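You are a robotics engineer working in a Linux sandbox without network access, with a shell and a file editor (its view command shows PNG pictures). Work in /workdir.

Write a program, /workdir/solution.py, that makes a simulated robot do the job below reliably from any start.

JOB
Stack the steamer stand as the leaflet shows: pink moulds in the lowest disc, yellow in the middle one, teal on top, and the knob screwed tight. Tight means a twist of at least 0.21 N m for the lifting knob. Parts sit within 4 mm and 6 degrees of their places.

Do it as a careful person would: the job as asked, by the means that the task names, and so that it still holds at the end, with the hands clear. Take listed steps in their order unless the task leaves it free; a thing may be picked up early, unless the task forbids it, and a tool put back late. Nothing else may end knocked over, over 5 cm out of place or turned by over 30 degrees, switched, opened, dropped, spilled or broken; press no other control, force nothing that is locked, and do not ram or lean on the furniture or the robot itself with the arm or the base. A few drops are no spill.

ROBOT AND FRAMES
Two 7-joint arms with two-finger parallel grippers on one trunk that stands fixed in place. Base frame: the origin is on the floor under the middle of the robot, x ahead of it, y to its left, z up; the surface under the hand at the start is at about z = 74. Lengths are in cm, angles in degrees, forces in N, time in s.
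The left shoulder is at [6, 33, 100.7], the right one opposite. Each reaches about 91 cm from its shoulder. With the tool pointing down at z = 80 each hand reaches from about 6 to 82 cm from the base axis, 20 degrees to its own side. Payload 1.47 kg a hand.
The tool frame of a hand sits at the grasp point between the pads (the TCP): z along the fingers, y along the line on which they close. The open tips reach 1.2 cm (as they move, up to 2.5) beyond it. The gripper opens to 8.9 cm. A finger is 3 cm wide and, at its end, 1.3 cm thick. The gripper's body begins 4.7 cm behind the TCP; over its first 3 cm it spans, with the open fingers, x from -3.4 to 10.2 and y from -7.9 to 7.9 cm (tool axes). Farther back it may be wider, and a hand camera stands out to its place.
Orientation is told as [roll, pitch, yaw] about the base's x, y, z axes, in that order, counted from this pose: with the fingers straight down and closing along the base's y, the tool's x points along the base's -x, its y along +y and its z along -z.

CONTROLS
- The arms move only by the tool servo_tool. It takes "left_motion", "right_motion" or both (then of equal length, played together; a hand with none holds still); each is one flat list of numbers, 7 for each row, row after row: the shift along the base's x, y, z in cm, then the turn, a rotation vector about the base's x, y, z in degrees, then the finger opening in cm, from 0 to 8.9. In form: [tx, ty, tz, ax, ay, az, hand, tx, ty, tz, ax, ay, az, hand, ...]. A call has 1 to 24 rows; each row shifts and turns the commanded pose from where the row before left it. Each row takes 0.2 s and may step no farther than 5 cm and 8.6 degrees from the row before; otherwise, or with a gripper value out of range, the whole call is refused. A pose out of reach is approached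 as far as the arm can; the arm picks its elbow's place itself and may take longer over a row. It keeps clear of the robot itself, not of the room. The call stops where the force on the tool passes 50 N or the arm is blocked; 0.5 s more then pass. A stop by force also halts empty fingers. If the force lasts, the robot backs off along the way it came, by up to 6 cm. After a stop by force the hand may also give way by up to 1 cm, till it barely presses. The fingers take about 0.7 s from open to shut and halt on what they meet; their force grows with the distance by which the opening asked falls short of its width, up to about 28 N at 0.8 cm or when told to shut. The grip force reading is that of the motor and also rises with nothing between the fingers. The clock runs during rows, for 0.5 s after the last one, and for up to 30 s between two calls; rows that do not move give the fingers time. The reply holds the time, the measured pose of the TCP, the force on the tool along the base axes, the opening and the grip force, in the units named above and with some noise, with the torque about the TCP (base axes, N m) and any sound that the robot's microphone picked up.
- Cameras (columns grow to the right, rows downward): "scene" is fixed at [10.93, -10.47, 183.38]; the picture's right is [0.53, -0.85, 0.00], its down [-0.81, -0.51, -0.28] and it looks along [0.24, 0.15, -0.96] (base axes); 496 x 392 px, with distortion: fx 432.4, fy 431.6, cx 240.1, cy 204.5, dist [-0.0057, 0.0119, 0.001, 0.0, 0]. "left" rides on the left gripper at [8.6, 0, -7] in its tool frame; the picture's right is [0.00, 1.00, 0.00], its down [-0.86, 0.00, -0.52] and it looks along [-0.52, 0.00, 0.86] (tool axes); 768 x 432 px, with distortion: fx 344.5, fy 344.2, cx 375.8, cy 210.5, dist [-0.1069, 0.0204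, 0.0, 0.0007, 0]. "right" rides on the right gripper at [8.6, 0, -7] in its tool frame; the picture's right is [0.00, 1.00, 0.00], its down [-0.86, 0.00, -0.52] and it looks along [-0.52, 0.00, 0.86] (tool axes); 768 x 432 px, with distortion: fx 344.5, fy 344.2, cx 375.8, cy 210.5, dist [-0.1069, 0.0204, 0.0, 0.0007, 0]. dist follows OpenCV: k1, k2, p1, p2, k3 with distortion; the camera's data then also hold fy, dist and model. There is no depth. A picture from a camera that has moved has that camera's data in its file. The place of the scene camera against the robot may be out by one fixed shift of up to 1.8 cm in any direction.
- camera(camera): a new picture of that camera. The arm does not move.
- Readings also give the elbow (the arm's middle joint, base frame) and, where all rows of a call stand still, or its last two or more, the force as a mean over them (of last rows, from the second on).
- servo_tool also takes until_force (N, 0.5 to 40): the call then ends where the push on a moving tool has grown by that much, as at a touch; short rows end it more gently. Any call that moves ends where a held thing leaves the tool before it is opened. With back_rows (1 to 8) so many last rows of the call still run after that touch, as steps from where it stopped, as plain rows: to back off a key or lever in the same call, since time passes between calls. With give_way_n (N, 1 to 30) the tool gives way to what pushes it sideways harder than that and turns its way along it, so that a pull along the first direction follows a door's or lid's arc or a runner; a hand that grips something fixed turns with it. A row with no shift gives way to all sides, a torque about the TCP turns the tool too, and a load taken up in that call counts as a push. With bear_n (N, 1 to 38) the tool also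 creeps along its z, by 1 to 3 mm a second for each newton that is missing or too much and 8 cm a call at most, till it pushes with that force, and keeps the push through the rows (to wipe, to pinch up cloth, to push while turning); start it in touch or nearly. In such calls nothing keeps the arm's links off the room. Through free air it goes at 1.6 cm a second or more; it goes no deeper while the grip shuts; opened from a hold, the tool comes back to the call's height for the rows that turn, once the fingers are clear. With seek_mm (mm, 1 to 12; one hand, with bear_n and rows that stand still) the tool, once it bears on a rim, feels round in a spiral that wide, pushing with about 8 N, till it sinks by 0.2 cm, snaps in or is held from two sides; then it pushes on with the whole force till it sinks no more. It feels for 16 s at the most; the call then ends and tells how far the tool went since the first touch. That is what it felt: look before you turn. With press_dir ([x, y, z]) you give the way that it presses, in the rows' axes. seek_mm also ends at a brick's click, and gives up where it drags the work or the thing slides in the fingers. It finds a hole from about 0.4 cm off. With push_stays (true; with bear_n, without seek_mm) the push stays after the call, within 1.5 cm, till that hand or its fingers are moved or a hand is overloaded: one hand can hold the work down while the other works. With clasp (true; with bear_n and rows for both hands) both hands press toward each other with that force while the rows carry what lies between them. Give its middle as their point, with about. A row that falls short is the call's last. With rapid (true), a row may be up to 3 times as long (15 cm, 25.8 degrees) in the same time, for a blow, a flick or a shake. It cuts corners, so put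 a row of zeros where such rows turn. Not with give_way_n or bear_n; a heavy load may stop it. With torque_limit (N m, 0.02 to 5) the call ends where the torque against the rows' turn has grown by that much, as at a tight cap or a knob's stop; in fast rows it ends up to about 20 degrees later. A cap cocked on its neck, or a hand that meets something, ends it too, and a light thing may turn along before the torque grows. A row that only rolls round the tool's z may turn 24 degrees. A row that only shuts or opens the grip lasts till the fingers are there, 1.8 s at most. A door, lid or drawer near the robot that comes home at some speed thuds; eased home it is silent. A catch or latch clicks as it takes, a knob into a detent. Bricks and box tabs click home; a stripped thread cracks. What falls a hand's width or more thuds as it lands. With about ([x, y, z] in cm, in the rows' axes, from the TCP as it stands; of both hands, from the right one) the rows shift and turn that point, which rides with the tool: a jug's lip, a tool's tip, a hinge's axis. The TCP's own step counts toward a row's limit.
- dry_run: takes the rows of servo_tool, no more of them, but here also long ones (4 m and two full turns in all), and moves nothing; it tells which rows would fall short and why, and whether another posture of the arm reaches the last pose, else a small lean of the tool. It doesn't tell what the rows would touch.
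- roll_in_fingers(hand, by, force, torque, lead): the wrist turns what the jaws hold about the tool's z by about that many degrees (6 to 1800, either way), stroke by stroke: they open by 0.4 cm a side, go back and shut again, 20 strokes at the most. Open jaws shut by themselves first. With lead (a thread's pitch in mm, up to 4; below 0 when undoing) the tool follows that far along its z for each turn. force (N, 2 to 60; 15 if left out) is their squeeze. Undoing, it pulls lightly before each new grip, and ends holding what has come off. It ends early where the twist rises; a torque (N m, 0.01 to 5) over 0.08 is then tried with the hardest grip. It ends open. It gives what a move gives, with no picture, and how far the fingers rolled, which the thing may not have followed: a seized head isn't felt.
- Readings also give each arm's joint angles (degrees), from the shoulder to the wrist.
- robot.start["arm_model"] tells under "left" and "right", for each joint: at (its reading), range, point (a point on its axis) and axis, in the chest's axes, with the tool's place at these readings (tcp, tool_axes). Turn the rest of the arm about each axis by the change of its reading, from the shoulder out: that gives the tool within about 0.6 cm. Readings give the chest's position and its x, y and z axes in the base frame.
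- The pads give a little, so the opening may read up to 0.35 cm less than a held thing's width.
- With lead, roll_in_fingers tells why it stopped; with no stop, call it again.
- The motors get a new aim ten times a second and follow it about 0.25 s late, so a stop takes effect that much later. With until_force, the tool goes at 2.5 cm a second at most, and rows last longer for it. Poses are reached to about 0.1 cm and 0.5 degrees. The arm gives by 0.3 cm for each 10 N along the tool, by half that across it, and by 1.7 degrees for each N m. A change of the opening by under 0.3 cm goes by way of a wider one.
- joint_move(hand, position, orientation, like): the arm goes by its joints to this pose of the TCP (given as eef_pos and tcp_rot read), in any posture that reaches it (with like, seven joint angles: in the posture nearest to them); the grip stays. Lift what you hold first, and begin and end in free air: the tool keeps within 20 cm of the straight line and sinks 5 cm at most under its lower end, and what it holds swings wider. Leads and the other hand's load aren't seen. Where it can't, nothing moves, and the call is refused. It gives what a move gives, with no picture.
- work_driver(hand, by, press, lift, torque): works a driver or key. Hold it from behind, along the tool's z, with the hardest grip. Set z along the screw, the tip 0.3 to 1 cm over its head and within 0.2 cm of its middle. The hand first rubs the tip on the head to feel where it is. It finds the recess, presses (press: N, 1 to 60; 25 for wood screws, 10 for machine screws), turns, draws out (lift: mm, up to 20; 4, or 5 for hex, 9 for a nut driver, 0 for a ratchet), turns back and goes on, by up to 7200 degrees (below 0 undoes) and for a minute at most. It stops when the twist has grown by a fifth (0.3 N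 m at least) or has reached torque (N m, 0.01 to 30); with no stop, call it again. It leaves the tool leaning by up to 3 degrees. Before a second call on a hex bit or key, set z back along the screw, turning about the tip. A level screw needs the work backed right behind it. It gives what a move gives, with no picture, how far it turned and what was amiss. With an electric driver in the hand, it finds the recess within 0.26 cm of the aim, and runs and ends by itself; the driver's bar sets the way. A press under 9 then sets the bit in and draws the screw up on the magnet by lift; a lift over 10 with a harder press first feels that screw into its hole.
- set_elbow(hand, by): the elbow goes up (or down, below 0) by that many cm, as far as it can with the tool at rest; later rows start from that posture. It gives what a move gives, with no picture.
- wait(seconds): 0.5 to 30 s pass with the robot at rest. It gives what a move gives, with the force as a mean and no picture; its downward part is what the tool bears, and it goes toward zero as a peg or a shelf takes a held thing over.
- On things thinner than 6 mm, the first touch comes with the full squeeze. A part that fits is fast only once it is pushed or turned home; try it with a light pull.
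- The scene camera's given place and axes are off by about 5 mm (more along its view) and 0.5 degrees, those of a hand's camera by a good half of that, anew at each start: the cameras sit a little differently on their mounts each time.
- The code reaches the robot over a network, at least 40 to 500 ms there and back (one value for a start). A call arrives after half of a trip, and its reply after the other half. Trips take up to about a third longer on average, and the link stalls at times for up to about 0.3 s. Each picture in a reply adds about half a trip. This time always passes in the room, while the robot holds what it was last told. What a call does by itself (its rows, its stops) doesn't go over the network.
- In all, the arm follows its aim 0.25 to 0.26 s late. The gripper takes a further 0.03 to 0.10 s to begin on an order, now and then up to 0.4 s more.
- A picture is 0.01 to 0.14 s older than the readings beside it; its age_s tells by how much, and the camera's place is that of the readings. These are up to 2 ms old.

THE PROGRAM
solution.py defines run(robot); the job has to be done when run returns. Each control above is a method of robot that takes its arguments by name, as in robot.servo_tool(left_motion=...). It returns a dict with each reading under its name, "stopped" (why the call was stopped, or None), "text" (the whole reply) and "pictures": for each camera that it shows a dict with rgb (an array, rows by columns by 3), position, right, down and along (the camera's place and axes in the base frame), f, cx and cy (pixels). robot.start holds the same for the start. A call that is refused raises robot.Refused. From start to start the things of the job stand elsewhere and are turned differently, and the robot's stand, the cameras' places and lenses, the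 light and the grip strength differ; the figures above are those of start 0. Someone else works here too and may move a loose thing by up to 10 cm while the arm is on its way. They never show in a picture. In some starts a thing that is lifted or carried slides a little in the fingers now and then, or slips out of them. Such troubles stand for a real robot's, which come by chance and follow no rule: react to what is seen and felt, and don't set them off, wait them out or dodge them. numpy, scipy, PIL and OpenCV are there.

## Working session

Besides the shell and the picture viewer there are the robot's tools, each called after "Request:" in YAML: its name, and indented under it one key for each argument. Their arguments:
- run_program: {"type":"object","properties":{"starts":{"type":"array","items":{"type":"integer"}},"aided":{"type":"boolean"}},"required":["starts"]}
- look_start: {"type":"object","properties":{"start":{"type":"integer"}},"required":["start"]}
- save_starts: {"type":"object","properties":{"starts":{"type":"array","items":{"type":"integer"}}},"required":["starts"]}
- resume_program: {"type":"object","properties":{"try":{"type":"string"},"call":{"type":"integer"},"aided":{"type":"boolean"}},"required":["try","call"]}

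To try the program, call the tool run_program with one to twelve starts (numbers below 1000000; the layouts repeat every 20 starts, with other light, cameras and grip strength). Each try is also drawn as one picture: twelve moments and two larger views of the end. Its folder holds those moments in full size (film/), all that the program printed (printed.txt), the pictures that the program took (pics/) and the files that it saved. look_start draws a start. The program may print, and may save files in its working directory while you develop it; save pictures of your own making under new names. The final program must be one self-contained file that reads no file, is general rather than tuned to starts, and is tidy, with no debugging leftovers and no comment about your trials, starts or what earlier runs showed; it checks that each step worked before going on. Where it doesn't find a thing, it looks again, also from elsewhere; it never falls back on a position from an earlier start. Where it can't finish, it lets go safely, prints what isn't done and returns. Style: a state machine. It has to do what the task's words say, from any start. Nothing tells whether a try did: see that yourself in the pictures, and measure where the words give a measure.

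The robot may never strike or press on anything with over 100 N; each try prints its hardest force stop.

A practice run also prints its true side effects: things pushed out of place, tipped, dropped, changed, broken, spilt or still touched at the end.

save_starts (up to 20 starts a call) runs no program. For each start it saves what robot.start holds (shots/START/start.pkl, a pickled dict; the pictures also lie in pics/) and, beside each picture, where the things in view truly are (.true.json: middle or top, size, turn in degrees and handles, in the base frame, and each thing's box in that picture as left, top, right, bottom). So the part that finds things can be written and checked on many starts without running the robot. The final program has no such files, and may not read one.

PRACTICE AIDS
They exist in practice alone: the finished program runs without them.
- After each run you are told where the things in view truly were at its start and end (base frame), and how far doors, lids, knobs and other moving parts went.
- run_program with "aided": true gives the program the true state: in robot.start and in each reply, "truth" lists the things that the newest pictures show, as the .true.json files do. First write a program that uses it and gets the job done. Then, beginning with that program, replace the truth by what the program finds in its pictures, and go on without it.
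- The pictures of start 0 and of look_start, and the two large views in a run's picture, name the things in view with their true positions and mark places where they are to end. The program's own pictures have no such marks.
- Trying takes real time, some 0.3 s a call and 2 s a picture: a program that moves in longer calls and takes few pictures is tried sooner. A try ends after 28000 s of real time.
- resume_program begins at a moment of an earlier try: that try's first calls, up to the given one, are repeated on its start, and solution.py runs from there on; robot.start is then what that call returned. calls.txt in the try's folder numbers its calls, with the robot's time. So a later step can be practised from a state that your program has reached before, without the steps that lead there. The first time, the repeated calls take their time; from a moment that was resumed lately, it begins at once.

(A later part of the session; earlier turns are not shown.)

```bash
cd /workdir/dev; cat vision.py find.py
```

```text
# ---------------------------------------------------------------- pictures

def sample(image, pixels, mode=cv2.INTER_LINEAR):
    pixels = np.asarray(pixels, np.float32)
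    flat = pixels.reshape(1, -1, 2) if pixels.ndim < 3 else pixels
    found = cv2.remap(image, flat[..., 0], flat[..., 1], mode, borderMode=cv2.BORDER_REPLICATE)
    return found.reshape(pixels.shape[:-1] + image.shape[2:])


def edge_tensor(rgb, blur):
    """Per pixel: squared colour gradient, and the two parts of its doubled-angle direction."""
    smooth = cv2.GaussianBlur(np.sqrt(rgb.astype(np.float32) + 6), (0, 0), blur)
    gx, gy = cv2.Scharr(smooth, -1, 1, 0) / 32, cv2.Scharr(smooth, -1, 0, 1) / 32
    xx, yy, xy = (gx * gx).sum(-1), (gy * gy).sum(-1), (gx * gy).sum(-1)
    return np.dstack([xx + yy, xx - yy, 2 * xy])


def across(tensor, normals):
    """The share of sampled edge tensors that runs across the given normals."""
    nx, ny = normals[..., 0], normals[..., 1]
    return tensor[..., 1] * (nx * nx - ny * ny) + tensor[..., 2] * 2 * nx * ny


def behind_drum(eye, points, drum):
    """Which of the points a drum hides from the eye; all are given in the drum's frame."""
    rays, points = eye - points, points - (drum.x, drum.y, 0.0)
    rise = np.where(np.abs(rays[:, 2]) < 1e-9, 1e-9, rays[:, 2])
    t0, t1 = (drum.z0 + 0.03 - points[:, 2]) / rise, (drum.z1 - 0.03 - points[:, 2]) / rise
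    low, high = np.maximum(np.minimum(t0, t1), 0), np.minimum(np.maximum(t0, t1), 1)
    nearest = -(points[:, :2] * rays[:, :2]).sum(1) / ((rays[:, :2] ** 2).sum(1) + 1e-9)
    t = np.clip(nearest, low, np.maximum(high, low))
    return (high > low) & (np.linalg.norm(points[:, :2] + t[:, None] * rays[:, :2], axis=1) < drum.r - 0.08)


def told_pose(picture):
    u, _, v = np.linalg.svd(np.array([picture[axis] for axis in ("right", "down", "along")], float))
    return pose_at(picture["position"], (u @ v).T)


class View:
    """A hand camera's picture, with the place of the camera and of the fingers."""

    def __init__(self, picture, tool, opening, mount):
        self.rgb = np.asarray(picture["rgb"])
        self.tool, self.opening = tool, opening
        self.told = told_pose(picture)
        self.focal = np.array([picture["f"], picture.get("fy", picture["f"])])
        self.middle = np.array([picture["cx"], picture["cy"]])
        self.dist = np.array(picture.get("dist", np.zeros(5)), float)
        self.tensor = edge_tensor(self.rgb, 0.7)
        self.faint = 5 * float(np.median(self.tensor[..., 0])) + 4e-4
        self.field = cv2.GaussianBlur(self.tensor / (self.tensor[..., :1] + 2 * self.faint), (0, 0), 1.5)
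        self.level = float(np.percentile(self.rgb.max(-1), 70))
        self.remount(mount)
        self.beyond_fingers = np.zeros(self.rgb.shape[:2], np.uint8)
        self.beyond_fingers[4:-4, 4:-4] = 1
        for box in finger_boxes(opening):
            corners = self.project(carry(tool, list(itertools.product(*zip(*box)))))
            cv2.fillConvexPoly(self.beyond_fingers, cv2.convexHull(corners.astype(np.int32)), 0)

    def remount(self, mount):
        """Correct the told camera pose by a shift and a turn in its own frame."""
        self.camera = self.told @ nudged(np.eye(4), mount)
        self.eye = self.camera[:3, 3]

    def local(self, points):
        return (np.asarray(points, float) - self.eye) @ self.camera[:3, :3]

    def project(self, points):
        q = self.local(points)
        depth = np.maximum(q[..., 2], 0.1)
        x, y = np.clip(q[..., 0] / depth, -4, 4), np.clip(q[..., 1] / depth, -4, 4)
        k1, k2, p1, p2, k3 = self.dist
        r = x * x + y * y
        gain = 1 + r * (k1 + r * (k2 + r * k3))
        bent = [x * gain + 2 * p1 * x * y + p2 * (r + 2 * x * x), y * gain + p1 * (r + 2 * y * y) + 2 * p2 * x * y]
        return np.stack(bent, -1) * self.focal + self.middle

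    def shows_room(self, pixels):
        """Which pixels lie in the picture and off the fingers."""
        return sample(self.beyond_fingers, pixels, cv2.INTER_NEAREST) > 0

    def sees(self, points, blockers=()):
        """Which points lie in the picture and are hidden neither by a finger nor by a (pose, drums) blocker."""
        pixels, size = self.project(points), np.array(self.rgb.shape[1::-1])
        seen = (self.local(points)[:, 2] > 1) & ((pixels > 3) & (pixels < size - 4)).all(1)
        to_tool = np.linalg.inv(self.tool)
        eye = carry(to_tool, self.eye)
        step = 1 / (carry(to_tool, points) - eye + 1e-9)
        for low, high in finger_boxes(self.opening):
            t0, t1 = (low - eye) * step, (high - eye) * step
            enter, leave = np.minimum(t0, t1).max(1), np.maximum(t0, t1).min(1)
            seen &= ~((enter < leave) & (enter > 0) & (enter < 0.98))
        for pose, drums in blockers:
            back = np.linalg.inv(pose)
            for drum in drums:
                seen &= ~behind_drum(carry(back, self.eye), carry(back, points), drum)
        return seen

    def colours(self, points, blockers=()):
        """The colours at those of the points that are in sight."""
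        points = points[self.sees(points, blockers)]
        return sample(self.rgb, self.project(points)).astype(float) if len(points) else np.zeros((0, 3))


def ring(r, z, count=24):
    angles = np.linspace(0, 2 * np.pi, count, endpoint=False)
    return np.c_[r * np.cos(angles), r * np.sin(angles), np.full(count, z)]


# ---------------------------------------------------------------- fitting a shape to a picture

Outline = namedtuple("Outline", "points pixels normals share")
Fit = namedtuple("Fit", "pose quality share")
NO_FIT = Fit(np.eye(4), 0.0, 0.0)
FLAT = np.array([3.0, 3.0, 0.3, 0.01, 0.01, 10.0])
SEATED = np.array([3.0, 3.0, 0.02, 0.01, 0.01, 10.0])
SLID = np.array([1.0, 0.1, 0.3, 0.01, 0.01, 10.0])
SWUNG = np.array([1.0, 0.1, 0.5, 0.3, 10.0, 10.0])
LOOSE = np.array([3.0, 3.0, 3.0, 10.0, 10.0, 10.0])


def outline(view, shape, pose, blockers=()):
    """The shape's visible edge points (in its frame), their pixels and normals, and the share in sight."""
    eye = carry(np.linalg.inv(pose), view.eye)
    points, tangents = [], []
    for arc in shape.arcs:
        spokes = ring(1.0, 0.0, int(8 + 16 * arc.r))
        rim = spokes * arc.r + (arc.x, arc.y, arc.z)
        facing = ((eye - rim) * spokes).sum(1) / np.linalg.norm(eye - rim, axis=1)
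        keep = facing * arc.side >= 0.05 * (arc.side == NEAR)
        points.append(rim[keep])
        tangents.append(np.cross(UP, spokes[keep]))
    for wall in shape.walls:
        if math.hypot(*eye[:2]) > 1.5 * wall.r:
            spread = math.degrees(math.acos(wall.r / math.hypot(*eye[:2])))
            heights = np.arange(wall.z0, wall.z1, 0.3)[:, None]
            for side in (-1, 1):
                points.append(wall.r * heading(bearing(eye) + side * spread) + heights * UP)
                tangents.append(np.ones_like(heights) * UP)
    points, tangents = np.vstack(points), np.vstack(tangents)
    free = np.ones(len(points), bool)
    for drum in shape.solids:
        free &= ~behind_drum(eye, points, drum)
    keep = free & view.sees(carry(pose, points), blockers)
    pixels = view.project(carry(pose, points[keep]))
    along = view.project(carry(pose, points[keep] + 0.01 * tangents[keep])) - pixels
    normals = along[:, ::-1] * (1, -1) / (np.linalg.norm(along, axis=1, keepdims=True) + 1e-9)
    return Outline(points[keep], pixels, normals, keep.sum() / max(free.sum(), 1))


def nearest_edges(view, line, reach):
    """For each outline point: the offset of the best edge along its normal, and that edge's weight."""
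    offsets = np.arange(-2 * reach - 1, 2 * reach + 1.01, 0.5)
    probes = line.pixels[:, None] + offsets[None, :, None] * line.normals[:, None]
    power = np.maximum(across(sample(view.tensor, probes, cv2.INTER_CUBIC), line.normals[:, None]), 0)
    slope = np.sqrt(power)
    before, here, after = slope[:, :-2], slope[:, 1:-1], slope[:, 2:]
    peaks = (here >= before) & (here > after)
    strength = here / (here + 2 * math.sqrt(view.faint))
    best = (peaks * strength * np.exp(-0.5 * (offsets[1:-1] / reach) ** 2)).argmax(1)
    pick = np.arange(len(best)), best
    fraction = 0.25 * (before - after)[pick] / np.minimum((before - 2 * here + after)[pick], -1e-9)
    return offsets[1:-1][best] + np.clip(fraction, -0.25, 0.25), (peaks * strength)[pick]


def refine(view, shape, pose, spread=FLAT, blockers=(), axes=np.eye(3)):
    """Pull the shape onto the picture's edges; spread tells how far it may be out along and about the axes."""
    total, basis = np.zeros(6), np.kron(np.eye(2), axes)
    for reach in (3.0, 2.0, 1.5, 1.0, 1.0):
        line = outline(view, shape, pose, blockers)
        if len(line.points) < 20:
            return Fit(pose, 0.0, line.share)
        offsets, weights = nearest_edges(view, line, reach)
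        slopes = np.stack([((view.project(carry(nudged(pose, 0.01 * unit), line.points)) - line.pixels)
                            * line.normals).sum(1) / 0.01 for unit in basis.T], 1)
        step, trust = np.zeros(6), np.diag(2.0 / spread ** 2)
        for _ in range(6):
            firm = weights / (1 + ((offsets - slopes @ step) / (0.5 * reach)) ** 2)
            step = np.linalg.solve(slopes.T @ (slopes * firm[:, None]) + trust, slopes.T @ (firm * offsets) - trust @ total)
        pose, total = nudged(pose, basis @ step), total + step
    agree = np.exp(-0.5 * ((offsets - slopes @ step) / 0.8) ** 2)
    return Fit(pose, float(np.mean(agree * np.minimum(weights / 0.5, 1))), line.share)


def best_poses(view, shape, poses, blockers=(), count=1):
    """The few poses, out of many that lie close together, whose outlines match the picture best."""
    line = outline(view, shape, poses[len(poses) // 2], blockers)
    if len(line.points) < 20:
        return []
    poses = np.array(poses)
    points = np.einsum("pij,nj->pni", poses[:, :3, :3], line.points) + poses[:, None, :3, 3]
    scores = across(sample(view.field, view.project(points)), line.normals).mean(1)
    chosen = []
    for index in np.argsort(-scores):
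        if all(np.linalg.norm(points[index] - points[other], axis=1).mean() > 0.25 for other in chosen):
            chosen.append(index)
            if len(chosen) == count:
                break
    return list(poses[chosen])
# ---------------------------------------------------------------- finding things

CELL = 0.25


def circle_spots(view, circles, count):
    """The likeliest places on the table for an upright thing with these (radius, z) circles."""
    height = view.eye[2] - circles[0][1]
    axis = view.camera[:3, 2]
    centre = view.eye + axis * height / max(-axis[2], 0.6)
    steps = np.arange(-1.3 * height, 1.3 * height, CELL)
    x, y = np.meshgrid(centre[0] + steps, centre[1] + steps)
    soft = cv2.GaussianBlur(view.rgb, (0, 0), max(0.3 * CELL * view.focal[0] / height, 0.3))
    votes = np.zeros(x.shape, np.float32)
    for radius, z in circles:
        pixels = view.project(np.dstack([x, y, np.full_like(x, z)]))
        tensor = edge_tensor(sample(soft, pixels), 0.8)
        field = tensor / (tensor[..., :1] + 2 * view.faint) * view.shows_room(pixels)[..., None]
        cells = np.arange(-math.ceil(radius / CELL) - 3, math.ceil(radius / CELL) + 4)
        u, v = np.meshgrid(cells, cells)
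        band = np.exp(-0.5 * (np.hypot(u, v) - radius / CELL) ** 2)
        for channel, wave in ((1, np.cos), (2, np.sin)):
            kernel = band * wave(2 * np.arctan2(v, u)) / band.sum()
            votes += cv2.filter2D(field[..., channel], -1, kernel, borderType=cv2.BORDER_CONSTANT) / len(circles)
    peaks = (votes == cv2.dilate(votes, np.ones((9, 9)))) & (votes > 0.12)
    order = np.argsort(-votes[peaks])[:count]
    return list(zip(x[peaks][order], y[peaks][order]))


def best_fit(view, shape, poses, spread=FLAT, blockers=(), count=1, axes=np.eye(3)):
    """The best fit that starts from any of the given poses."""
    fits = [refine(view, shape, pose, spread, blockers, axes) for pose in best_poses(view, shape, poses, blockers, count)]
    return max(fits, key=lambda fit: fit.quality, default=NO_FIT)


def fit_upright(view, shape, x, y, z, blockers=()):
    steps = np.linspace(-0.6, 0.6, 7)
    return best_fit(view, shape, [pose_at((x + dx, y + dy, z)) for dx in steps for dy in steps], FLAT, blockers)


def fit_plate(view, shape, x, y, z, period, blockers=()):
    """Fit a plate of unknown turn near the given place."""
    fits = []
    for first in range(0, period, 30):
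        poses = [pose_at((x + dx, y + dy, z), turn(UP * yaw)) for yaw in range(first, first + 30, 4)
                 for dx in (-0.3, 0.0, 0.3) for dy in (-0.3, 0.0, 0.3)]
        fits.append(best_fit(view, shape, poses, FLAT, blockers))
    return max(fits, key=lambda fit: fit.quality)


def find_plates(view, shape, z, hub_height, period=90, blockers=(), count=3):
    spots = circle_spots(view, [(PLATE_R, z + PLATE_H), (HUB_R, z + hub_height)], count)
    return [fit_plate(view, shape, x, y, z, period, blockers) for x, y in spots]


def mould_colour(view, pose, blockers):
    """Tell a mould by the colour of its wall; None if it has none of the three."""
    points = np.vstack([ring(r, z, 36) for r, z in ((2.6, 3.15), (2.56, 2.85), (2.6, 2.2))])
    logs = np.log(view.colours(carry(pose, points), blockers) + 4)
    if len(logs) < 20:
        return None
    red, blue = logs[:, 0] - logs[:, 1], logs[:, 2] - logs[:, 1]
    shares = {"pink": np.mean((red > 0.4) & (blue > -0.15)),
              "yellow": np.mean((red > -0.15) & (blue + 1.5 * red < -0.35)),
              "teal": np.mean((red < -0.25) & (blue > -0.4))}
    colour = max(shares, key=shares.get)
    return colour if shares[colour] > 0.15 else None


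def brightness(view, pose, r, z, blockers):
    """How bright a ring on a part is, against the picture as a whole."""
    colours = view.colours(carry(pose, ring(r, z)), blockers)
    return float(np.median(colours) / view.level) if len(colours) > 5 else math.nan


def kind_of(view, shape, fit, blockers=()):
    """The kind of part that a fitted shape shows, if the fit is good and the colours agree."""
    if fit.quality < (0.42 if shape is MOULD else 0.6) or fit.share < 0.4:
        return None
    if shape is MOULD:
        return mould_colour(view, fit.pose, blockers)
    top = brightness(view, fit.pose, 1.0, 3.0, blockers)
    if shape is SLEEVE:
        return "sleeve" if top > 0.5 and brightness(view, fit.pose, 0.2, 2.9, blockers) < 0.8 * top else None
    if shape is KNOB:
        return "knob" if brightness(view, fit.pose, 1.3, 2.5, blockers) < 0.45 else None
    return "disc"


@dataclass(eq=False)
class Part:
    kind: str
    pose: np.ndarray
    quality: float = 1.0

    @property
    def place(self):
        return self.pose[:3, 3]

    @property
    def radius(self):
        return KINDS[self.kind].radius

    @property
    def shape(self):
        return KINDS[self.kind].shape

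    @property
    def blocker(self):
        return self.pose, self.shape.solids

    def points(self):
        """Points on its top, for keeping the hand clear."""
        height = KINDS[self.kind].height
        rings = [ring(self.radius, PLATE_H if self.kind == "disc" else height, int(6 * self.radius)), ring(1.4, height, 8)]
        return carry(self.pose, np.vstack(rings))

    def overlaps(self, other):
        return apart(self.place, other.place) < self.radius + other.radius - 1.2


def find_parts(view, leaflet, blockers=()):
    """The loose parts that stand upright in a picture."""
    z, disc = TABLE_Z + TRAY_FLOOR / 2, KINDS["disc"].shape
    fits = [(disc, fit) for fit in find_plates(view, disc, z, HUB_H, blockers=blockers, count=2)]
    for shape, circles, count in ((MOULD, [(2.6, z + MOULD_H)], 14), (KNOB, [(1.5, z + 2.4)], 6),
                                  (SLEEVE, [(HUB_R, z + SLEEVE_H), (BORE_R, z + SLEEVE_H)], 5)):
        fits += [(shape, fit_upright(view, shape, x, y, z, blockers)) for x, y in circle_spots(view, circles, count)
                 if not leaflet_hides(leaflet, view.eye, (x, y, z + 2))]
    named = [Part(kind_of(view, shape, fit, blockers), fit.pose, fit.quality)
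             for shape, fit in fits if abs(fit.pose[2, 3] - z) < 1.1]
    parts = []
    for part in sorted((p for p in named if p.kind), key=lambda p: (p.kind != "disc", -p.quality)):
        if not any(part.overlaps(other) for other in parts):
            parts.append(part)
    return parts


def leaflet_point(across_it, up_it):
    """A point of the leaflet in its own frame, from cm to the left of its middle and cm up from its foot."""
    slant = math.hypot(LEAFLET_DEPTH, LEAFLET_H)
    return up_it * LEAFLET_DEPTH / slant, across_it, up_it * LEAFLET_H / slant


def leaflet_points(leaflet):
    """Points on the leaflet and on the prop behind it, for keeping the hand clear."""
    face = [leaflet_point(y, up) for y in np.linspace(-0.5, 0.5, 22) * LEAFLET_WIDTH for up in np.linspace(0, 30, 16)]
    flank = [(x + back, y, z) for x, y, z in face if abs(y) > 20.9 for back in (2, 4, 7, 10)]
    return carry(leaflet, face + flank)


def leaflet_hides(leaflet, eye, point):
    eye, point = carry(np.linalg.inv(leaflet), [eye, point])
    front = np.array([-LEAFLET_H, 0.0, LEAFLET_DEPTH])
    if point @ front > 0 or eye @ front < 0:
        return False
    hit = eye + (point - eye) * (eye @ front) / ((eye - point) @ front)
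    return abs(hit[1]) < LEAFLET_WIDTH / 2 and hit[2] < LEAFLET_H


def find_leaflet(views):
    """The pose of the leaflet's foot: where white paper lies inside its border and not outside."""
    def border(inset):
        half = LEAFLET_WIDTH / 2 - inset
        return np.array([leaflet_point(y, inset) for y in np.linspace(-19, 19, 14)]
                        + [leaflet_point(side * half, up) for side in (-1, 1) for up in np.linspace(2, 20, 8)])

    papers = [cv2.GaussianBlur(np.log(view.rgb[..., 2].astype(np.float32) + 10), (0, 0), 1.5) for view in views]
    best, score = np.array([68.0, 0.0, 0.0]), 0.0
    for step, counts in ((1.0, (26, 24, 3)), (0.3, (5, 5, 5))):
        axes = [centre + size * np.arange(-n, n + 1) for centre, size, n in zip(best, (step, step, 3 * step), counts)]
        tries = np.stack(np.meshgrid(*axes), -1).reshape(-1, 3)
        turns, places = turn(tries[:, 2:] * UP), np.c_[tries[:, :2], np.full(len(tries), TABLE_Z)]
        scores = np.zeros(len(tries))
        for view, paper in zip(views, papers):
            inner, outer = (view.project(np.einsum("pij,nj->pni", turns, border(inset)) + places[:, None])
                            for inset in (step + 0.2, -step - 0.2))
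            contrast = np.tanh(2 * (sample(paper, inner) - sample(paper, outer)))
            scores += (contrast * (view.shows_room(inner) & view.shows_room(outer))).sum(1)
        best, score = tries[scores.argmax()], scores.max()
    return pose_at((best[0], best[1], TABLE_Z), turn(best[2] * UP)) if score > 12 else None


def fit_held(view, part):
    """Where a part is between the fingers; it may have slid or swung about the line on which they close."""
    axes, expected = view.tool[:3, :3], view.tool @ part.pose
    fit = refine(view, part.shape, expected, SWUNG, axes=axes)
    if fit.quality < 0.7:
        grip = carry(view.tool, (0.0, 0.0, 1.8))
        swings = [pose_at(grip, turn(axes[:, 1] * angle)) @ pose_at(-grip) @ expected for angle in range(-40, 41, 5)]
        slides = [axes @ (x, 0.0, z) for x in np.linspace(-1.2, 1.2, 13) for z in np.linspace(-1.2, 1.2, 13)]
        fits = [best_fit(view, part.shape, [pose_at(slide) @ swing for slide in slides], SWUNG, axes=axes) for swing in swings]
        fit = max(fits + [fit], key=lambda fit: fit.quality)
    if fit.quality > 0 and fit.pose[:3, 2] @ expected[:3, 2] > math.cos(math.radians(3)):
        fit = refine(view, part.shape, pose_at(fit.pose[:3, 3], expected[:3, :3]), SLID, axes=axes)
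    return fit


def fit_mount(sightings, shape):
    """The camera's true seat on the hand from (view, fit) sightings of one plate, and the misfit in pixels."""
    first = sightings[0][1].pose
    edges = []
    for view, fit in sightings:
        quarters = 90 * round((bearing(first[:3, 0]) - bearing(fit.pose[:3, 0])) / 90)
        line = outline(view, shape, fit.pose @ pose_at((0, 0, 0), turn(quarters * UP)))
        offsets, weights = nearest_edges(view, line, 1.0)
        edges.append((view, line, line.pixels + offsets[:, None] * line.normals, weights))

    def misfits(unknown):
        pose = pose_at((*unknown[6:8], TABLE_Z + LEG_H), turn(unknown[8] * UP))
        for view, _ in sightings:
            view.remount(unknown[:6])
        return np.concatenate([weights * ((view.project(carry(pose, line.points)) - found) * line.normals).sum(1)
                               for view, line, found, weights in edges] + [unknown[:6] / (0.3, 0.3, 0.3, 0.5, 0.5, 0.5)])

    start = np.r_[np.zeros(6), first[:2, 3], bearing(first[:3, 0])]
    solved = least_squares(misfits, start, loss="soft_l1", f_scale=0.4, x_scale=0.1)
    return solved.x[:6], float(np.percentile(np.abs(solved.fun), 75))
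```

```bash
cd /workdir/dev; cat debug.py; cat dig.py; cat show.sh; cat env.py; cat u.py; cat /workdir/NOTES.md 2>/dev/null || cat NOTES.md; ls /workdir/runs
```

```text
# ---- debug only
import pickle, time
np.set_printoptions(precision=2, suppress=True, linewidth=200)
_META = []
_JOB = [None]
def _t(): return max(a.reply["time"] for a in _JOB[0].arms)
def _wrap_state(name):
    f = getattr(Job, name)
    def g(self):
        _JOB[0] = self; c = time.process_time(); n = len(_META)
        print(f"[{_t():.0f}] {name.upper()}")
        r = f(self)
        if name == "plan" and self.errand and self.errand.arm and r is State.APPROACH:
            e = self.errand; print("   errand", e.arm.name, e.part.kind, e.part.place, "lean", e.lean, "cost %.1f" % e.cost, "hole", e.target.hole, e.target.place, "w %.0f" % e.arm.winding(e.pick), "cpu %.1f" % (time.process_time() - c))
        if name == "calibrate": print("   mounts", [a.mount for a in self.arms], [(p.kind, p.place[:2].round(0).tolist()) for p in self.parts], None if self.leaflet is None else self.leaflet[:2, 3])
        if name in ("check", "grasp"):
            p = self.part; print("   part", p.kind, p.place, "tilt %.1f" % tilt_of(p.pose), "q %.2f" % p.quality, "misturn %.1f" % self.stack.misturn(self.stack.top), "open", self.arm.read("opening"), self.arm.read("gripper_force"))
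        if name in ("seat", "thread", "set_down"):
            a = self.arm; e = a.measured() - self.goal; print("   left", e, "F", a.read("force"), "j", a.read("joint angles").round(0), "w %.0f" % a.winding(a.aim))
        if r in (State.PLAN, State.SCREW):
            keep = {k: v for k, v in self.__dict__.items() if k in ("parts", "vacated", "leaflet")}
            keep = {k: [(p.kind, p.pose) for p in v] if isinstance(v, list) else v for k, v in keep.items()}
            keep.update(stack=self.stack and dict(self.stack.__dict__), mounts=[a.mount for a in self.arms], aims=[a.aim for a in self.arms], time=_t())
            pickle.dump(keep, open("model_%04d.pkl" % _t(), "wb"))
        return r
    setattr(Job, name, g)
for _s in State:
    if _s is not State.END: _wrap_state(_s.name.lower())
_look = Arm.look
def _look2(self):
    v = _look(self); j = _JOB[0]
    _META.append(dict(hand=self.name, tool=v.tool, opening=v.opening, mount=self.mount.copy(), time=_t(), held=self.held and (self.held.kind, self.held.pose.copy()),
                      stack=j.stack and pickle.loads(pickle.dumps(j.stack.__dict__)), leaflet=j.leaflet))
    pickle.dump(_META, open("meta.pkl", "wb")); print("   pic", len(_META) - 1)
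    return v
Arm.look = _look2
_play = Arm.play
def _play2(self, aims, **o):
    ok = _play(self, aims, **o); r = self.reply
    extra = [l for l in r["text"].split("\n") if not l.startswith(("left_", "right_", "chest", "time", "truth", "left joints", "right joints")) and l.strip()]
    if not ok or any("sound" in l or "heard" in l for l in extra): print("   !", self.name, self.measured(), "->", aims[-1], "F", self.read("force"), "o", self.read("opening"), "j", self.read("joint angles").round(0), " | ".join(extra)[:260])
    return ok
Arm.play = _play2
_settle = Arm.settle
def _settle2(self, goal, tol):
    ok = _settle(self, goal, tol); print("   settle", (self.measured() - goal)); return ok
Arm.settle = _settle2
_elbow = Arm.raise_elbow
def _elbow2(self):
    r = self.reply; e = self.read("elbow"); _elbow(self)
    if r is not self.reply: print("   elbow", self.name, e, "->", self.read("elbow"), self.read("joint angles").round(0))
Arm.raise_elbow = _elbow2
_travel = Arm.travel
def _travel2(self, goal, obs):
    ok = _travel(self, goal, obs)
    if not ok: print("   travel failed", self.name, self.aim, goal)
    return ok
Arm.travel = _travel2
_best_fit = best_fit
_LAST = [None]
def best_fit(*a, **k):
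    _LAST[0] = _best_fit(*a, **k); return _LAST[0]
_locate = Stack.locate
def _locate2(self, view, blockers=()):
    ok = _locate(self, view, blockers); f = refine(view, self.shape(self.top), self.pose(self.top), LOOSE, blockers)
    print("   stack", ok, self.centre, np.array(self.turns), "q %.2f sh %.2f" % (f.quality, f.share), "dz %.2f tilt %.1f" % (f.pose[2, 3] - self.pose(self.top)[2, 3], tilt_of(f.pose))); return ok
Stack.locate = _locate2
_fit_held = fit_held
def fit_held(view, part):
    f = _fit_held(view, part); p = np.linalg.inv(view.tool) @ f.pose
    print("   held q %.2f" % f.quality, p[:3, 3], "d", p[:3, 3] - part.pose[:3, 3], "swing %.1f" % math.degrees(math.asin(p[0, 2]) - math.asin(part.pose[0, 2]))); return f
_fit_mount = fit_mount
def fit_mount(s, shape):
    r = _fit_mount(s, shape); print("   mount", len(s), r[0], "misfit %.2f" % r[1]); return r
_run = run
def run(robot):
    roll = robot.roll_in_fingers
    class R:
        def __getattr__(self, k): return getattr(robot, k)
        def roll_in_fingers(self, **k):
            r = roll(**k); print("   roll", " | ".join(l for l in r["text"].split("\n") if not l.startswith(("chest", "truth", "left_" if k["hand"] == "right" else "right_")))); return r
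    _run(R())
import sys,re,glob,numpy as np
for pat in sys.argv[1:]:
  for d in sorted(glob.glob('runs/'+pat+'*')):
    L=open(d+'/printed.txt').read().split('\n'); t='0'; st=''; out=[]; n=0; hq=[];sq=[];mis=[];el=0; kind=''
    for l in L:
        m=re.match(r'\[(\d+)\] (\w+)',l)
        if m:
            t,st=m.groups()
            if st in('SEARCH','LOST','GIVE_UP','SET_DOWN') or (st=='FIND_STAND' and n): out.append(f'{t} {st}')
            continue
        if l.startswith('Placed'): n+=1
        elif l.startswith('   errand'):
            kind=l.split()[2]; lean=int(re.search(r'lean (\S+)',l)[1]); c=float(re.search(r'cost (\S+)',l)[1])
            if c>9 or abs(lean)>10: out.append(f'{t}'+l[9:60]+' c%.0f'%c)
        elif l.startswith('   held'):
            q=float(l.split()[2]); hq.append(q); dd=np.array(re.search(r' d \[(.*?)\]',l)[1].split(),float); sw=float(l.split()[-1])
            if np.linalg.norm(dd)>0.35 or abs(sw)>2 or q<0.55: out.append(f'{t} {st} {kind} slid {dd} {sw} q{q}')
        elif l.startswith('   stack'):
            q=float(re.search(r' q (\S+)',l)[1]); sq.append(q)
            if 'False' in l or q<0.55: out.append(f'{t} {st} {kind}'+l[2:110])
        elif l.startswith('   part') and st=='CHECK': mis.append(float(re.search(r'misturn (\S+)',l)[1]))
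        elif l.startswith('   elbow'): el+=1
        elif l.startswith('   !'):
            if 'as much as was asked' not in l or st not in('SEAT','THREAD','SET_DOWN') or 'sound' in l: out.append(f'{t} {st} {kind} '+re.sub(r'\s+',' ',l)[:330])
        elif l.startswith('   roll'): out.append('roll '+' '.join(re.findall(r'eef_pos: (\[.*?\])',l)+re.findall(r'rolled: (\S+)',l)+re.findall(r'stopped: (.*)',l)))
        elif l.startswith('   travel'): out.append(f'{t} {st} '+re.sub(r'\s+',' ',l))
        elif l and not l.startswith('   '): out.append(f'{t} {l[:110]}')
    print('==',d[5:],'placed',n,'t',t,'heldq %.2f stackq %.2f'%(min(hq or [0]),min(sq or [0])),'misturn',max(map(abs,mis or [0])),'elbow',el)
    lim=int(__import__('os').environ.get('N',14))
    for o in (out if len(out)<=lim else out[:lim-3]+['...']+out[-3:]): print('  ',o)
show () 
{ 
    awk -v a=$2 -v b=$3 '/^\[[0-9]+\]/{t=substr($1,2)+0} t>=a&&t<=b' runs/$1*/printed.txt | grep -v "^   pic" | sed 's/  */ /g; s/ j \[.*the force on the tool changed.*/ TOUCH/' | cut -c1-${4:-150}
}
import os,sys
from u import *
for f in ['head','geom','vision','find','motion','plan','task']:
    if os.path.exists(f'/workdir/dev/{f}.py'): exec(compile(open(f'/workdir/dev/{f}.py').read(),f+'.py','exec'))
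np.set_printoptions(precision=2,suppress=True,linewidth=170)
_C=pose_at([8.6,0,-7],np.array([[0,1,0],[-0.8564,0,-0.5162],[-0.5162,0,0.8564]]).T)
def mk(p,opening=8.9,mount=np.zeros(6)):
    if isinstance(p,str): p=load(p)
    cam=pose_at(p['position'],np.array([p['right'],p['down'],p['along']]).T)
    return View(p,p.get('tool',cam@np.linalg.inv(_C)),p.get('opening',opening),p.get('mount',mount))
def draw(v,shape,pose,im=None,k=1,col=(0,255,0),blockers=()):
    if im is None: im=zoom(v.rgb[...,::-1].copy(),k)
    for q in outline(v,shape,pose,blockers).pixels:
        cv2.circle(im,tuple((((q+.5)*k-.5)*8).round().astype(int)),6,col,-1,shift=3)
    return im
def crop(v,shape,pose,size=300,blockers=(),gam=0.8):
    px=outline(v,shape,pose,blockers).pixels
    if len(px)<3: return np.zeros((size,size,3),np.uint8)
    c=(px.max(0)+px.min(0))/2; h=(px.max(0)-px.min(0)).max()*0.65; k=size/(2*h)
    M=np.array([[k,0,size/2-k*c[0]],[0,k,size/2-k*c[1]]])
    im=cv2.warpAffine(v.rgb[...,::-1].copy(),M,(size,size),flags=cv2.INTER_CUBIC); im=(255*(im/255.)**gam).astype(np.uint8)
    for q in px: cv2.circle(im,tuple(((q*k+M[:,2])*8).round().astype(int)),7,(255,0,0),-1,shift=3)
    return np.ascontiguousarray(im[::-1,::-1])
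def runview(run,i):
    d=glob.glob(f'/workdir/runs/{run}*')[0]; M=load(d+'/meta.pkl')[i]
    fs=sorted([f for f in glob.glob(d+'/pics/*.png') if not os.path.basename(f).startswith('000_')],key=lambda f:int(os.path.basename(f).split('_')[0]))
    j=json.load(open(fs[i][:-4]+'.json')); j['rgb']=cv2.imread(fs[i])[...,::-1].copy()
    v=View(j,M['tool'],M['opening'],M['mount']); v.meta=M; v.file=fs[i]
    if M['stack']: v.stack=Stack(np.eye(4)); v.stack.__dict__.update(M['stack'])
    return v
import cv2,numpy as np,pickle,glob,json
def load(f): return pickle.load(open(f,'rb'))
def bgr(p): return np.ascontiguousarray(p['rgb'][...,::-1])
def zoom(im,k): return cv2.resize(im,None,fx=k,fy=k,interpolation=cv2.INTER_CUBIC)
def sheet(ims,n,f='dev/v.png'):
    h=max(i.shape[0] for i in ims); w=max(i.shape[1] for i in ims)
    ims=[i if i.ndim==3 else cv2.cvtColor(i,cv2.COLOR_GRAY2BGR) for i in ims]
    ims=[cv2.copyMakeBorder(i,0,h-i.shape[0],0,w-i.shape[1],0) for i in ims]
    while len(ims)%n: ims.append(np.zeros_like(ims[0]))
    cv2.imwrite(f,np.vstack([np.hstack(ims[i:i+n]) for i in range(0,len(ims),n)]))
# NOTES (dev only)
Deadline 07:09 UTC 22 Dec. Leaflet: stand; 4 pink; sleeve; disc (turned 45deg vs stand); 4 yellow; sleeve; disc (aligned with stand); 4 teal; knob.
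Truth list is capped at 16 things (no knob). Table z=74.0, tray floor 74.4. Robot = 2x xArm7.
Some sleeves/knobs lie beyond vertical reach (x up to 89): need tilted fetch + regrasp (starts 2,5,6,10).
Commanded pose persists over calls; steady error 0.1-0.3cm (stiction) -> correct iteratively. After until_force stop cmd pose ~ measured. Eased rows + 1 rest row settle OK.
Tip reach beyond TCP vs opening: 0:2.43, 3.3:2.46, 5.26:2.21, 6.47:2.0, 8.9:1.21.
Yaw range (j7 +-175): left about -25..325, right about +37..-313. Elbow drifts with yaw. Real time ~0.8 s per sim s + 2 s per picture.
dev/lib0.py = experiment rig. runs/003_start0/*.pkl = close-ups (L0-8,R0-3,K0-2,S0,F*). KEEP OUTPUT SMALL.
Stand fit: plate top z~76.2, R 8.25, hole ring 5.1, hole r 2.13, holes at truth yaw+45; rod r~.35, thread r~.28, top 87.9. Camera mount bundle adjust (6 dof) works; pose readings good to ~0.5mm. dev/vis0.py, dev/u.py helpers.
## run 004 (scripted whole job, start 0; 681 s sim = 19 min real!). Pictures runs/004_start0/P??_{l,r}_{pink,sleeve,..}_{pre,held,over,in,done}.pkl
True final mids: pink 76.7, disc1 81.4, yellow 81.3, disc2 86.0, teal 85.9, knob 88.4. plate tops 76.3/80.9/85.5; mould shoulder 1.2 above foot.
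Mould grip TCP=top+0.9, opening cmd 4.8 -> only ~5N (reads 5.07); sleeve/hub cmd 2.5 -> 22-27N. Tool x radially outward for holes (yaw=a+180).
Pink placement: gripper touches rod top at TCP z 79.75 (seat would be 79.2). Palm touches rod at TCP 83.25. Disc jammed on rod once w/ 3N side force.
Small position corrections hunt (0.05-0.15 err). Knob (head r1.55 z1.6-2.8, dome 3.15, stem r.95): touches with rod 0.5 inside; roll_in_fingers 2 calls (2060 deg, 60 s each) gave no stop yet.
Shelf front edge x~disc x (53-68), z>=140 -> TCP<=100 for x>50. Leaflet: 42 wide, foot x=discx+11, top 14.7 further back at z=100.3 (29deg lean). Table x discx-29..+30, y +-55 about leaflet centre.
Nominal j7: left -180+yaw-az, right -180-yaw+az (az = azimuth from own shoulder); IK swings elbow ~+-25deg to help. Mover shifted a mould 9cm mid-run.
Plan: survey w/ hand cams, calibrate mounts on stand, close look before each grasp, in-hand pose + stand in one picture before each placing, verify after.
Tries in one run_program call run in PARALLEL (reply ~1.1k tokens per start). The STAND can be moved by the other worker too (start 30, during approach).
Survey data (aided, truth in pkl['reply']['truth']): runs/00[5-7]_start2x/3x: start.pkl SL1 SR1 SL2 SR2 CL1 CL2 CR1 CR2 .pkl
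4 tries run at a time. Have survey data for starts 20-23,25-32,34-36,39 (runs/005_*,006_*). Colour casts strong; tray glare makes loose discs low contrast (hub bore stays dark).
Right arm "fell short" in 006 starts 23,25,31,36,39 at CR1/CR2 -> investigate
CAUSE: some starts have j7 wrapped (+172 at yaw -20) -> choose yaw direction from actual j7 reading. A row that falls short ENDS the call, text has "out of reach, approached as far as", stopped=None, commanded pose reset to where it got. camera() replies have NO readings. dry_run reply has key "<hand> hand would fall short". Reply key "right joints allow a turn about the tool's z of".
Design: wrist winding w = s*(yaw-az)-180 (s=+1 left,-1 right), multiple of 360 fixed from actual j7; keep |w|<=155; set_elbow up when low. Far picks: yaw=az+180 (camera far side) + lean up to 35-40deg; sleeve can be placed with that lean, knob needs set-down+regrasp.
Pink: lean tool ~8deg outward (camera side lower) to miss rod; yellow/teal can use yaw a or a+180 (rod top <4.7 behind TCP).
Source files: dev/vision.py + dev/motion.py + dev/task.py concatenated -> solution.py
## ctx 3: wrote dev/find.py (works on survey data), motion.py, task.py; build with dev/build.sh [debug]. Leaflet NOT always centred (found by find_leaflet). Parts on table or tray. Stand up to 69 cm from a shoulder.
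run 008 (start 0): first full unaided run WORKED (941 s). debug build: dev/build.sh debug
002_start0
003_start0
004_start0
005_start21
005_start22
005_start26
005_start30
006_start20
006_start23
006_start25
006_start27
006_start28
006_start29
006_start31
006_start32
006_start34
006_start35
006_start36
006_start39
007_start39
008_start0
```

```bash
cd /workdir; source dev/show.sh; python3 dev/dig.py 008; awk '/THREAD/{f=1} /RELEASE|SCREW/{f=0} f' runs/008_start0/printed.txt | grep -v "^   pic" | sed 's/  */ /g; s/ j \[.*the force on the tool changed.*/ TOUCH/' | cut -c1-170 | head -90
```

```text
== 008_start0 placed 16 t 938 heldq 0.66 stackq 0.57 misturn 0.7 elbow 5
   292 The disc part missed the rod; lifting it and trying again.
   348 AIM yellow slid [0.05 0.05 0.81] -0.0 q0.84
   462 AIM yellow slid [-0.01  0.07 -0.66] -0.0 q0.83
   498 The sleeve part missed the rod; lifting it and trying again.
   547 AIM disc slid [-0.13 -0.09  0.35] 0.0 q0.71
   547 The disc part jammed on the rod; lifting it and trying again.
   566 AIM disc slid [-0.1  -0.   -0.04] 4.5 q0.79
   653 GRASP teal  ! right [ 32.92 -22.3 82.08 -0.1 0.1 -134.9 ] -> [ 33.1 -22.22 81.83 -0.32 0.08 -134.84] F [-0.7 0.1 -0.6] o 4.51 j [ 28. -20. -7. 164. -4. 36. -21.] stopped in row 6 (right hand): the held thing left the tool; the commanded pose is now the measured one
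   664 LOST
   664 The teal part has slipped out; looking for it.
   756 The knob part missed the rod; lifting it and trying again.
   roll [41.5, 1.41, 91.18] 1050.0
   roll [41.47, 1.46, 91.06] 900.0
   roll [41.45, 1.41, 91.05] 208.0 the twist at the wrist rose to the torque asked for
[253] THREAD
 held q 0.68 [-0.02 -0.01 4.18] d [ 0. 0. -0.] swing 0.0
 stack True [41.47 1.58] [53.09] q 0.77 sh 0.95 dz 0.00 tilt 0.7
 settle [-0.04 0.02 0. 0. -0. 0. ]
 left [-0.09 0.02 -0.09 0.1 -0. 0. ] F [ 0.9 -0.9 -0.4] j [ 47. 15. -3. 121. 1. 44. -2.] w -0
[292] THREAD
 held q 0.82 [ 0.05 -0.01 3.39] d [-0. -0. 0.35] swing -0.0
 settle [ 0. 0.02 0.03 0. 0.1 -0.21]
 ! right [ 41.62 1.59 91.09 0. 0. -172.2 ] -> [ 41.4 1.81 90.17 -0. -0.16 -171.9 ] F [-1.1 -0.7 -0.8] o 3.19 TOUCH
The disc part missed the rod; lifting it and trying again.
 left [-0.03 0.04 9.89 0. 0.1 -0.21] F [-0.4 1.1 -1.3] j [ 41. 6. 3. 114. -0. 60. 37.] w 36
[304] CARRY
[307] AIM
 held q 0.80 [ 0.05 -0.01 3.39] d [-0. 0. -0.] swing 0.0
 stack True [41.51 1.58] [52.83] q 0.71 sh 0.62 dz -0.09 tilt 0.2
[307] THREAD
 held q 0.82 [ 0.05 -0.01 3.39] d [-0. -0. 0.] swing 0.0
 settle [ 0.06 0.05 0.1 0.1 0.1 -0.09]
 left [ 0.01 0.03 0.13 -0.2 -0.3 -0.09] F [-2.8 -2.2 -1. ] j [ 39. 15. 5. 121. -1. 45. 37.] w 37
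[498] THREAD
 held q 0.76 [-0.19 -0.07 4.08] d [ 0.02 0. -0.02] swing -0.0
 stack True [41.51 1.55] [52.83 8.38] q 0.71 sh 0.86 dz -0.02 tilt 0.5
 settle [ 0.09 -0.01 0. 0. 0. 0.3 ]
 ! left [ 41.78 1.33 91.9 0.1 -0.2 180.2 ] -> [ 41.86 1.48 90.72 0.1 -0.2 180.24] F [ 0.7 -0.1 -1.5] o 3.22 TOUCH
The sleeve part missed the rod; lifting it and trying again.
 left [ 0.22 -0.23 7.57 0. 0. 0.2 ] F [0.3 0.1 0. ] j [ 48. 4. -7. 118. 1. 59. 41.] w 42
[509] CARRY
[510] AIM
 held q 0.77 [-0.22 -0.07 4.11] d [-0.03 -0. 0.03] swing -0.0
 stack True [41.5 1.55] [52.83 8.38] q 0.71 sh 0.88 dz 0.01 tilt 0.6
[510] THREAD
 held q 0.78 [-0.21 -0.07 4.09] d [ 0.01 0. -0.02] swing -0.0
 stack True [41.51 1.58] [52.83 8.39] q 0.73 sh 0.84 dz -0.00 tilt 0.5
 settle [-0.01 -0.08 0. 0. 0. 0.2 ]
 left [-0.05 0.03 0. 0. 0. 0.2 ] F [ 0.3 0.6 -1. ] j [ 48. 9. -6. 124. 2. 47. 40.] w 42
[547] THREAD
 held q 0.79 [-0.3 -0.07 3.24] d [-0. -0. -0.] swing -0.0
 settle [ 0.01 0.03 0.02 -0. -0.1 0.01]
 ! left [ 41.62 1.31 89.5 -0.5 0. 142.5 ] -> [ 41.51 1.21 88.46 -0.39 0.26 142.47] F [ 0.5 1.1 -0.8] o 3.19 TOUCH
 ! left [ 41.73 1.28 89.49 -0.4 0. 142.4 ] -> [ 41.62 1.31 88.52 -0.5 0. 142.5 ] F [0.5 0.6 0.3] o 3.19 TOUCH
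 ! left [ 41.68 1.3 89.43 -0.5 0. 142.5 ] -> [ 41.73 1.28 88.52 -0.4 0. 142.4 ] F [ 2.9 2. -1.6] o 3.19 TOUCH
 ! left [ 41.68 1.26 89.45 -0.5 0.1 142.5 ] -> [ 41.68 1.3 88.52 -0.5 0. 142.5 ] F [-0.9 2.6 -0.5] o 3.19 TOUCH
The disc part jammed on the rod; lifting it and trying again.
 left [-0.04 0.06 5.38 -0. 0.1 0.01] F [-0.1 -0.3 -1.2] j [ 46. 3. -4. 118. -0. 58. 4.] w 4
[564] CARRY
[566] AIM
 held q 0.79 [-0.4 -0.07 3.2 ] d [-0.1 -0. -0.04] swing 4.5
 stack True [41.46 1.53] [52.83 8.33] q 0.64 sh 0.80 dz -0.01 tilt 0.3
[566] THREAD
 held q 0.84 [-0.4 -0.07 3.2 ] d [ 0. -0. 0.] swing 0.0
 settle [ 0.02 -0.06 0.02 -0.34 -0.03 0.1 ]
 left [-0.03 0.07 0.1 -0.44 -0.03 0.1 ] F [ 0.3 0.3 -3.1] j [ 43. 4. -1. 128. -0. 44. 5.] w 4
[756] THREAD
 held q 0.69 [-0.01 -0.01 3.83] d [ 0.03 0. -0.04] swing -0.0
 stack True [41.52 1.52] [52.83 8.33 52.32] q 0.66 sh 0.72 dz 0.06 tilt 1.0
 settle [ 0.01 -0.09 -0.06 -0. 0. 0.2 ]
 ! right [ 41.55 1.58 91.6 0. 0.3 -134.8 ] -> [ 41.5 1.3 90.6 0.1 0.1 -135.08] F [ 0.6 2.8 -0.8] o 3.14 TOUCH
The knob part missed the rod; lifting it and trying again.
 left [ 0.05 -0.17 3.23 -0. 0. 0.2 ] F [ 0.1 0.8 -0.7] j [ 36. 6. 8. 114. -1. 59. -0.] w -1
[768] CARRY
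[769] AIM
 held q 0.71 [-0. -0.01 3.83] d [ 0.01 0. -0. ] swing -0.0
 stack True [41.48 1.53] [52.83 8.33 52.28] q 0.65 sh 0.77 dz 0.05 tilt 0.8
[769] THREAD
 held q 0.71 [ 0.02 -0.01 3.8 ] d [ 0.02 -0. -0.03] swing -0.0
 stack True [41.49 1.54] [52.83 8.33 52.31] q 0.63 sh 0.73 dz 0.05 tilt 0.8
 settle [ 0.03 -0.03 0.02 -0.1 0. -0.3 ]
 ! right [ 41.51 1.61 91.27 0.1 0.4 -135.3 ] -> [ 41.49 1.64 90.57 -0.22 0.18 -134.76] F [ 2.7 2.9 -1.4] o 3.14 TOUCH
 left [ 0.03 0.09 0.67 -0. 0.3 -0.3 ] F [ 2.7 2.9 -1.4] j [ 37. 8. 8. 117. -1. 55. 1.] w -0
```

```bash
cd /workdir; grep "roll" runs/008_start0/printed.txt | cut -c1-900; ls runs/008_start0 | head -50; tail -12 runs/008_start0/calls.txt | cut -c1-200; head -c 600 runs/008_start0/calls.txt
```

```text
   roll time: 839.3 | right_eef_pos: [41.5, 1.41, 91.18] | right_tcp_rot: [0.3, 0.2, 74.7] | right_force: [0.5, -0.2, 0.6] | right_mean force: [-0.12, 0.08, -0.02] | right_wrist_torque: [0.01, 0.02, -0.01] | right_opening: 4.75 | right_gripper_force: 0.1 | right_joint angles: [35.8, 8.3, 8.6, 116.4, -1.3, 55.8, 150.3] | right_elbow: [13.16, -27.05, 129.01] | fingers rolled: 1050.0 | strokes: 7
   roll time: 900.2 | right_eef_pos: [41.47, 1.46, 91.06] | right_tcp_rot: [-0.3, -0.1, 74.8] | right_force: [0.5, -0.5, -0.6] | right_mean force: [0.08, 0.0, -0.09] | right_wrist_torque: [0.0, 0.0, -0.03] | right_opening: 4.74 | right_gripper_force: 0.0 | right_joint angles: [33.9, 8.0, 10.7, 117.1, -2.1, 54.7, 151.0] | right_elbow: [13.06, -26.96, 128.93] | fingers rolled: 900.0 | strokes: 6
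   roll time: 934.3 | right_eef_pos: [41.45, 1.41, 91.05] | right_tcp_rot: [0.5, -0.5, -103.6] | right_force: [-0.1, 0.4, -0.8] | right_mean force: [-0.11, 0.08, 0.05] | right_wrist_torque: [0.0, 0.02, -0.01] | right_opening: 4.68 | right_gripper_force: 0.1 | right_joint angles: [21.7, 8.9, 23.7, 116.7, -5.2, 55.5, -28.2] | right_elbow: [13.68, -27.75, 129.01] | fingers rolled: 208.0 | strokes: 4 | stopped: the twist at the wrist rose to the torque asked for
calls.txt
film
film.png
meta.pkl
model_0057.pkl
model_0109.pkl
model_0155.pkl
model_0191.pkl
model_0230.pkl
model_0271.pkl
model_0325.pkl
model_0359.pkl
model_0397.pkl
model_0433.pkl
model_0476.pkl
model_0527.pkl
model_0585.pkl
model_0614.pkl
model_0645.pkl
model_0666.pkl
model_0698.pkl
model_0734.pkl
model_0776.pkl
pics
printed.txt
solution.py
453 771.5 s servo_tool
454 771.5 s camera
455 772.9 s servo_tool
456 773.8 s servo_tool
457 776.4 s servo_tool
458 839.3 s roll_in_fingers
459 900.2 s roll_in_fingers
460 934.3 s roll_in_fingers
461 935.6 s servo_tool
462 937.5 s servo_tool
463 937.6 s camera
464 940.9 s servo_tool
1 2.4 s servo_tool
2 2.4 s camera
3 4.7 s servo_tool
4 4.8 s camera
5 7.0 s servo_tool
6 9.2 s servo_tool
7 10.6 s set_elbow
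8 10.6 s camera
9 12.9 s servo_tool
10 13.0 s camera
11 15.2 s servo_tool
12 18.1 s servo_tool
13 21.2 s servo_tool
14 21.3 s camera
15 23.6 s servo_tool
16 23.6 s camera
17 27.9 s servo_tool
18 28.0 s camera
19 32.4 s servo_tool
20 32.4 s camera
21 36.9 s servo_tool
22 36.9 s camera
23 41.0 s servo_tool
24 44.2 s servo_tool
25 44.2 s camera
26 48.5 s servo_tool
27 48.6 s camera
28 52.9 s servo_tool
29 52.9 s camera
30 57.2 s servo_tool
31 57.3 s camera
32 80.7 s servo_t
```

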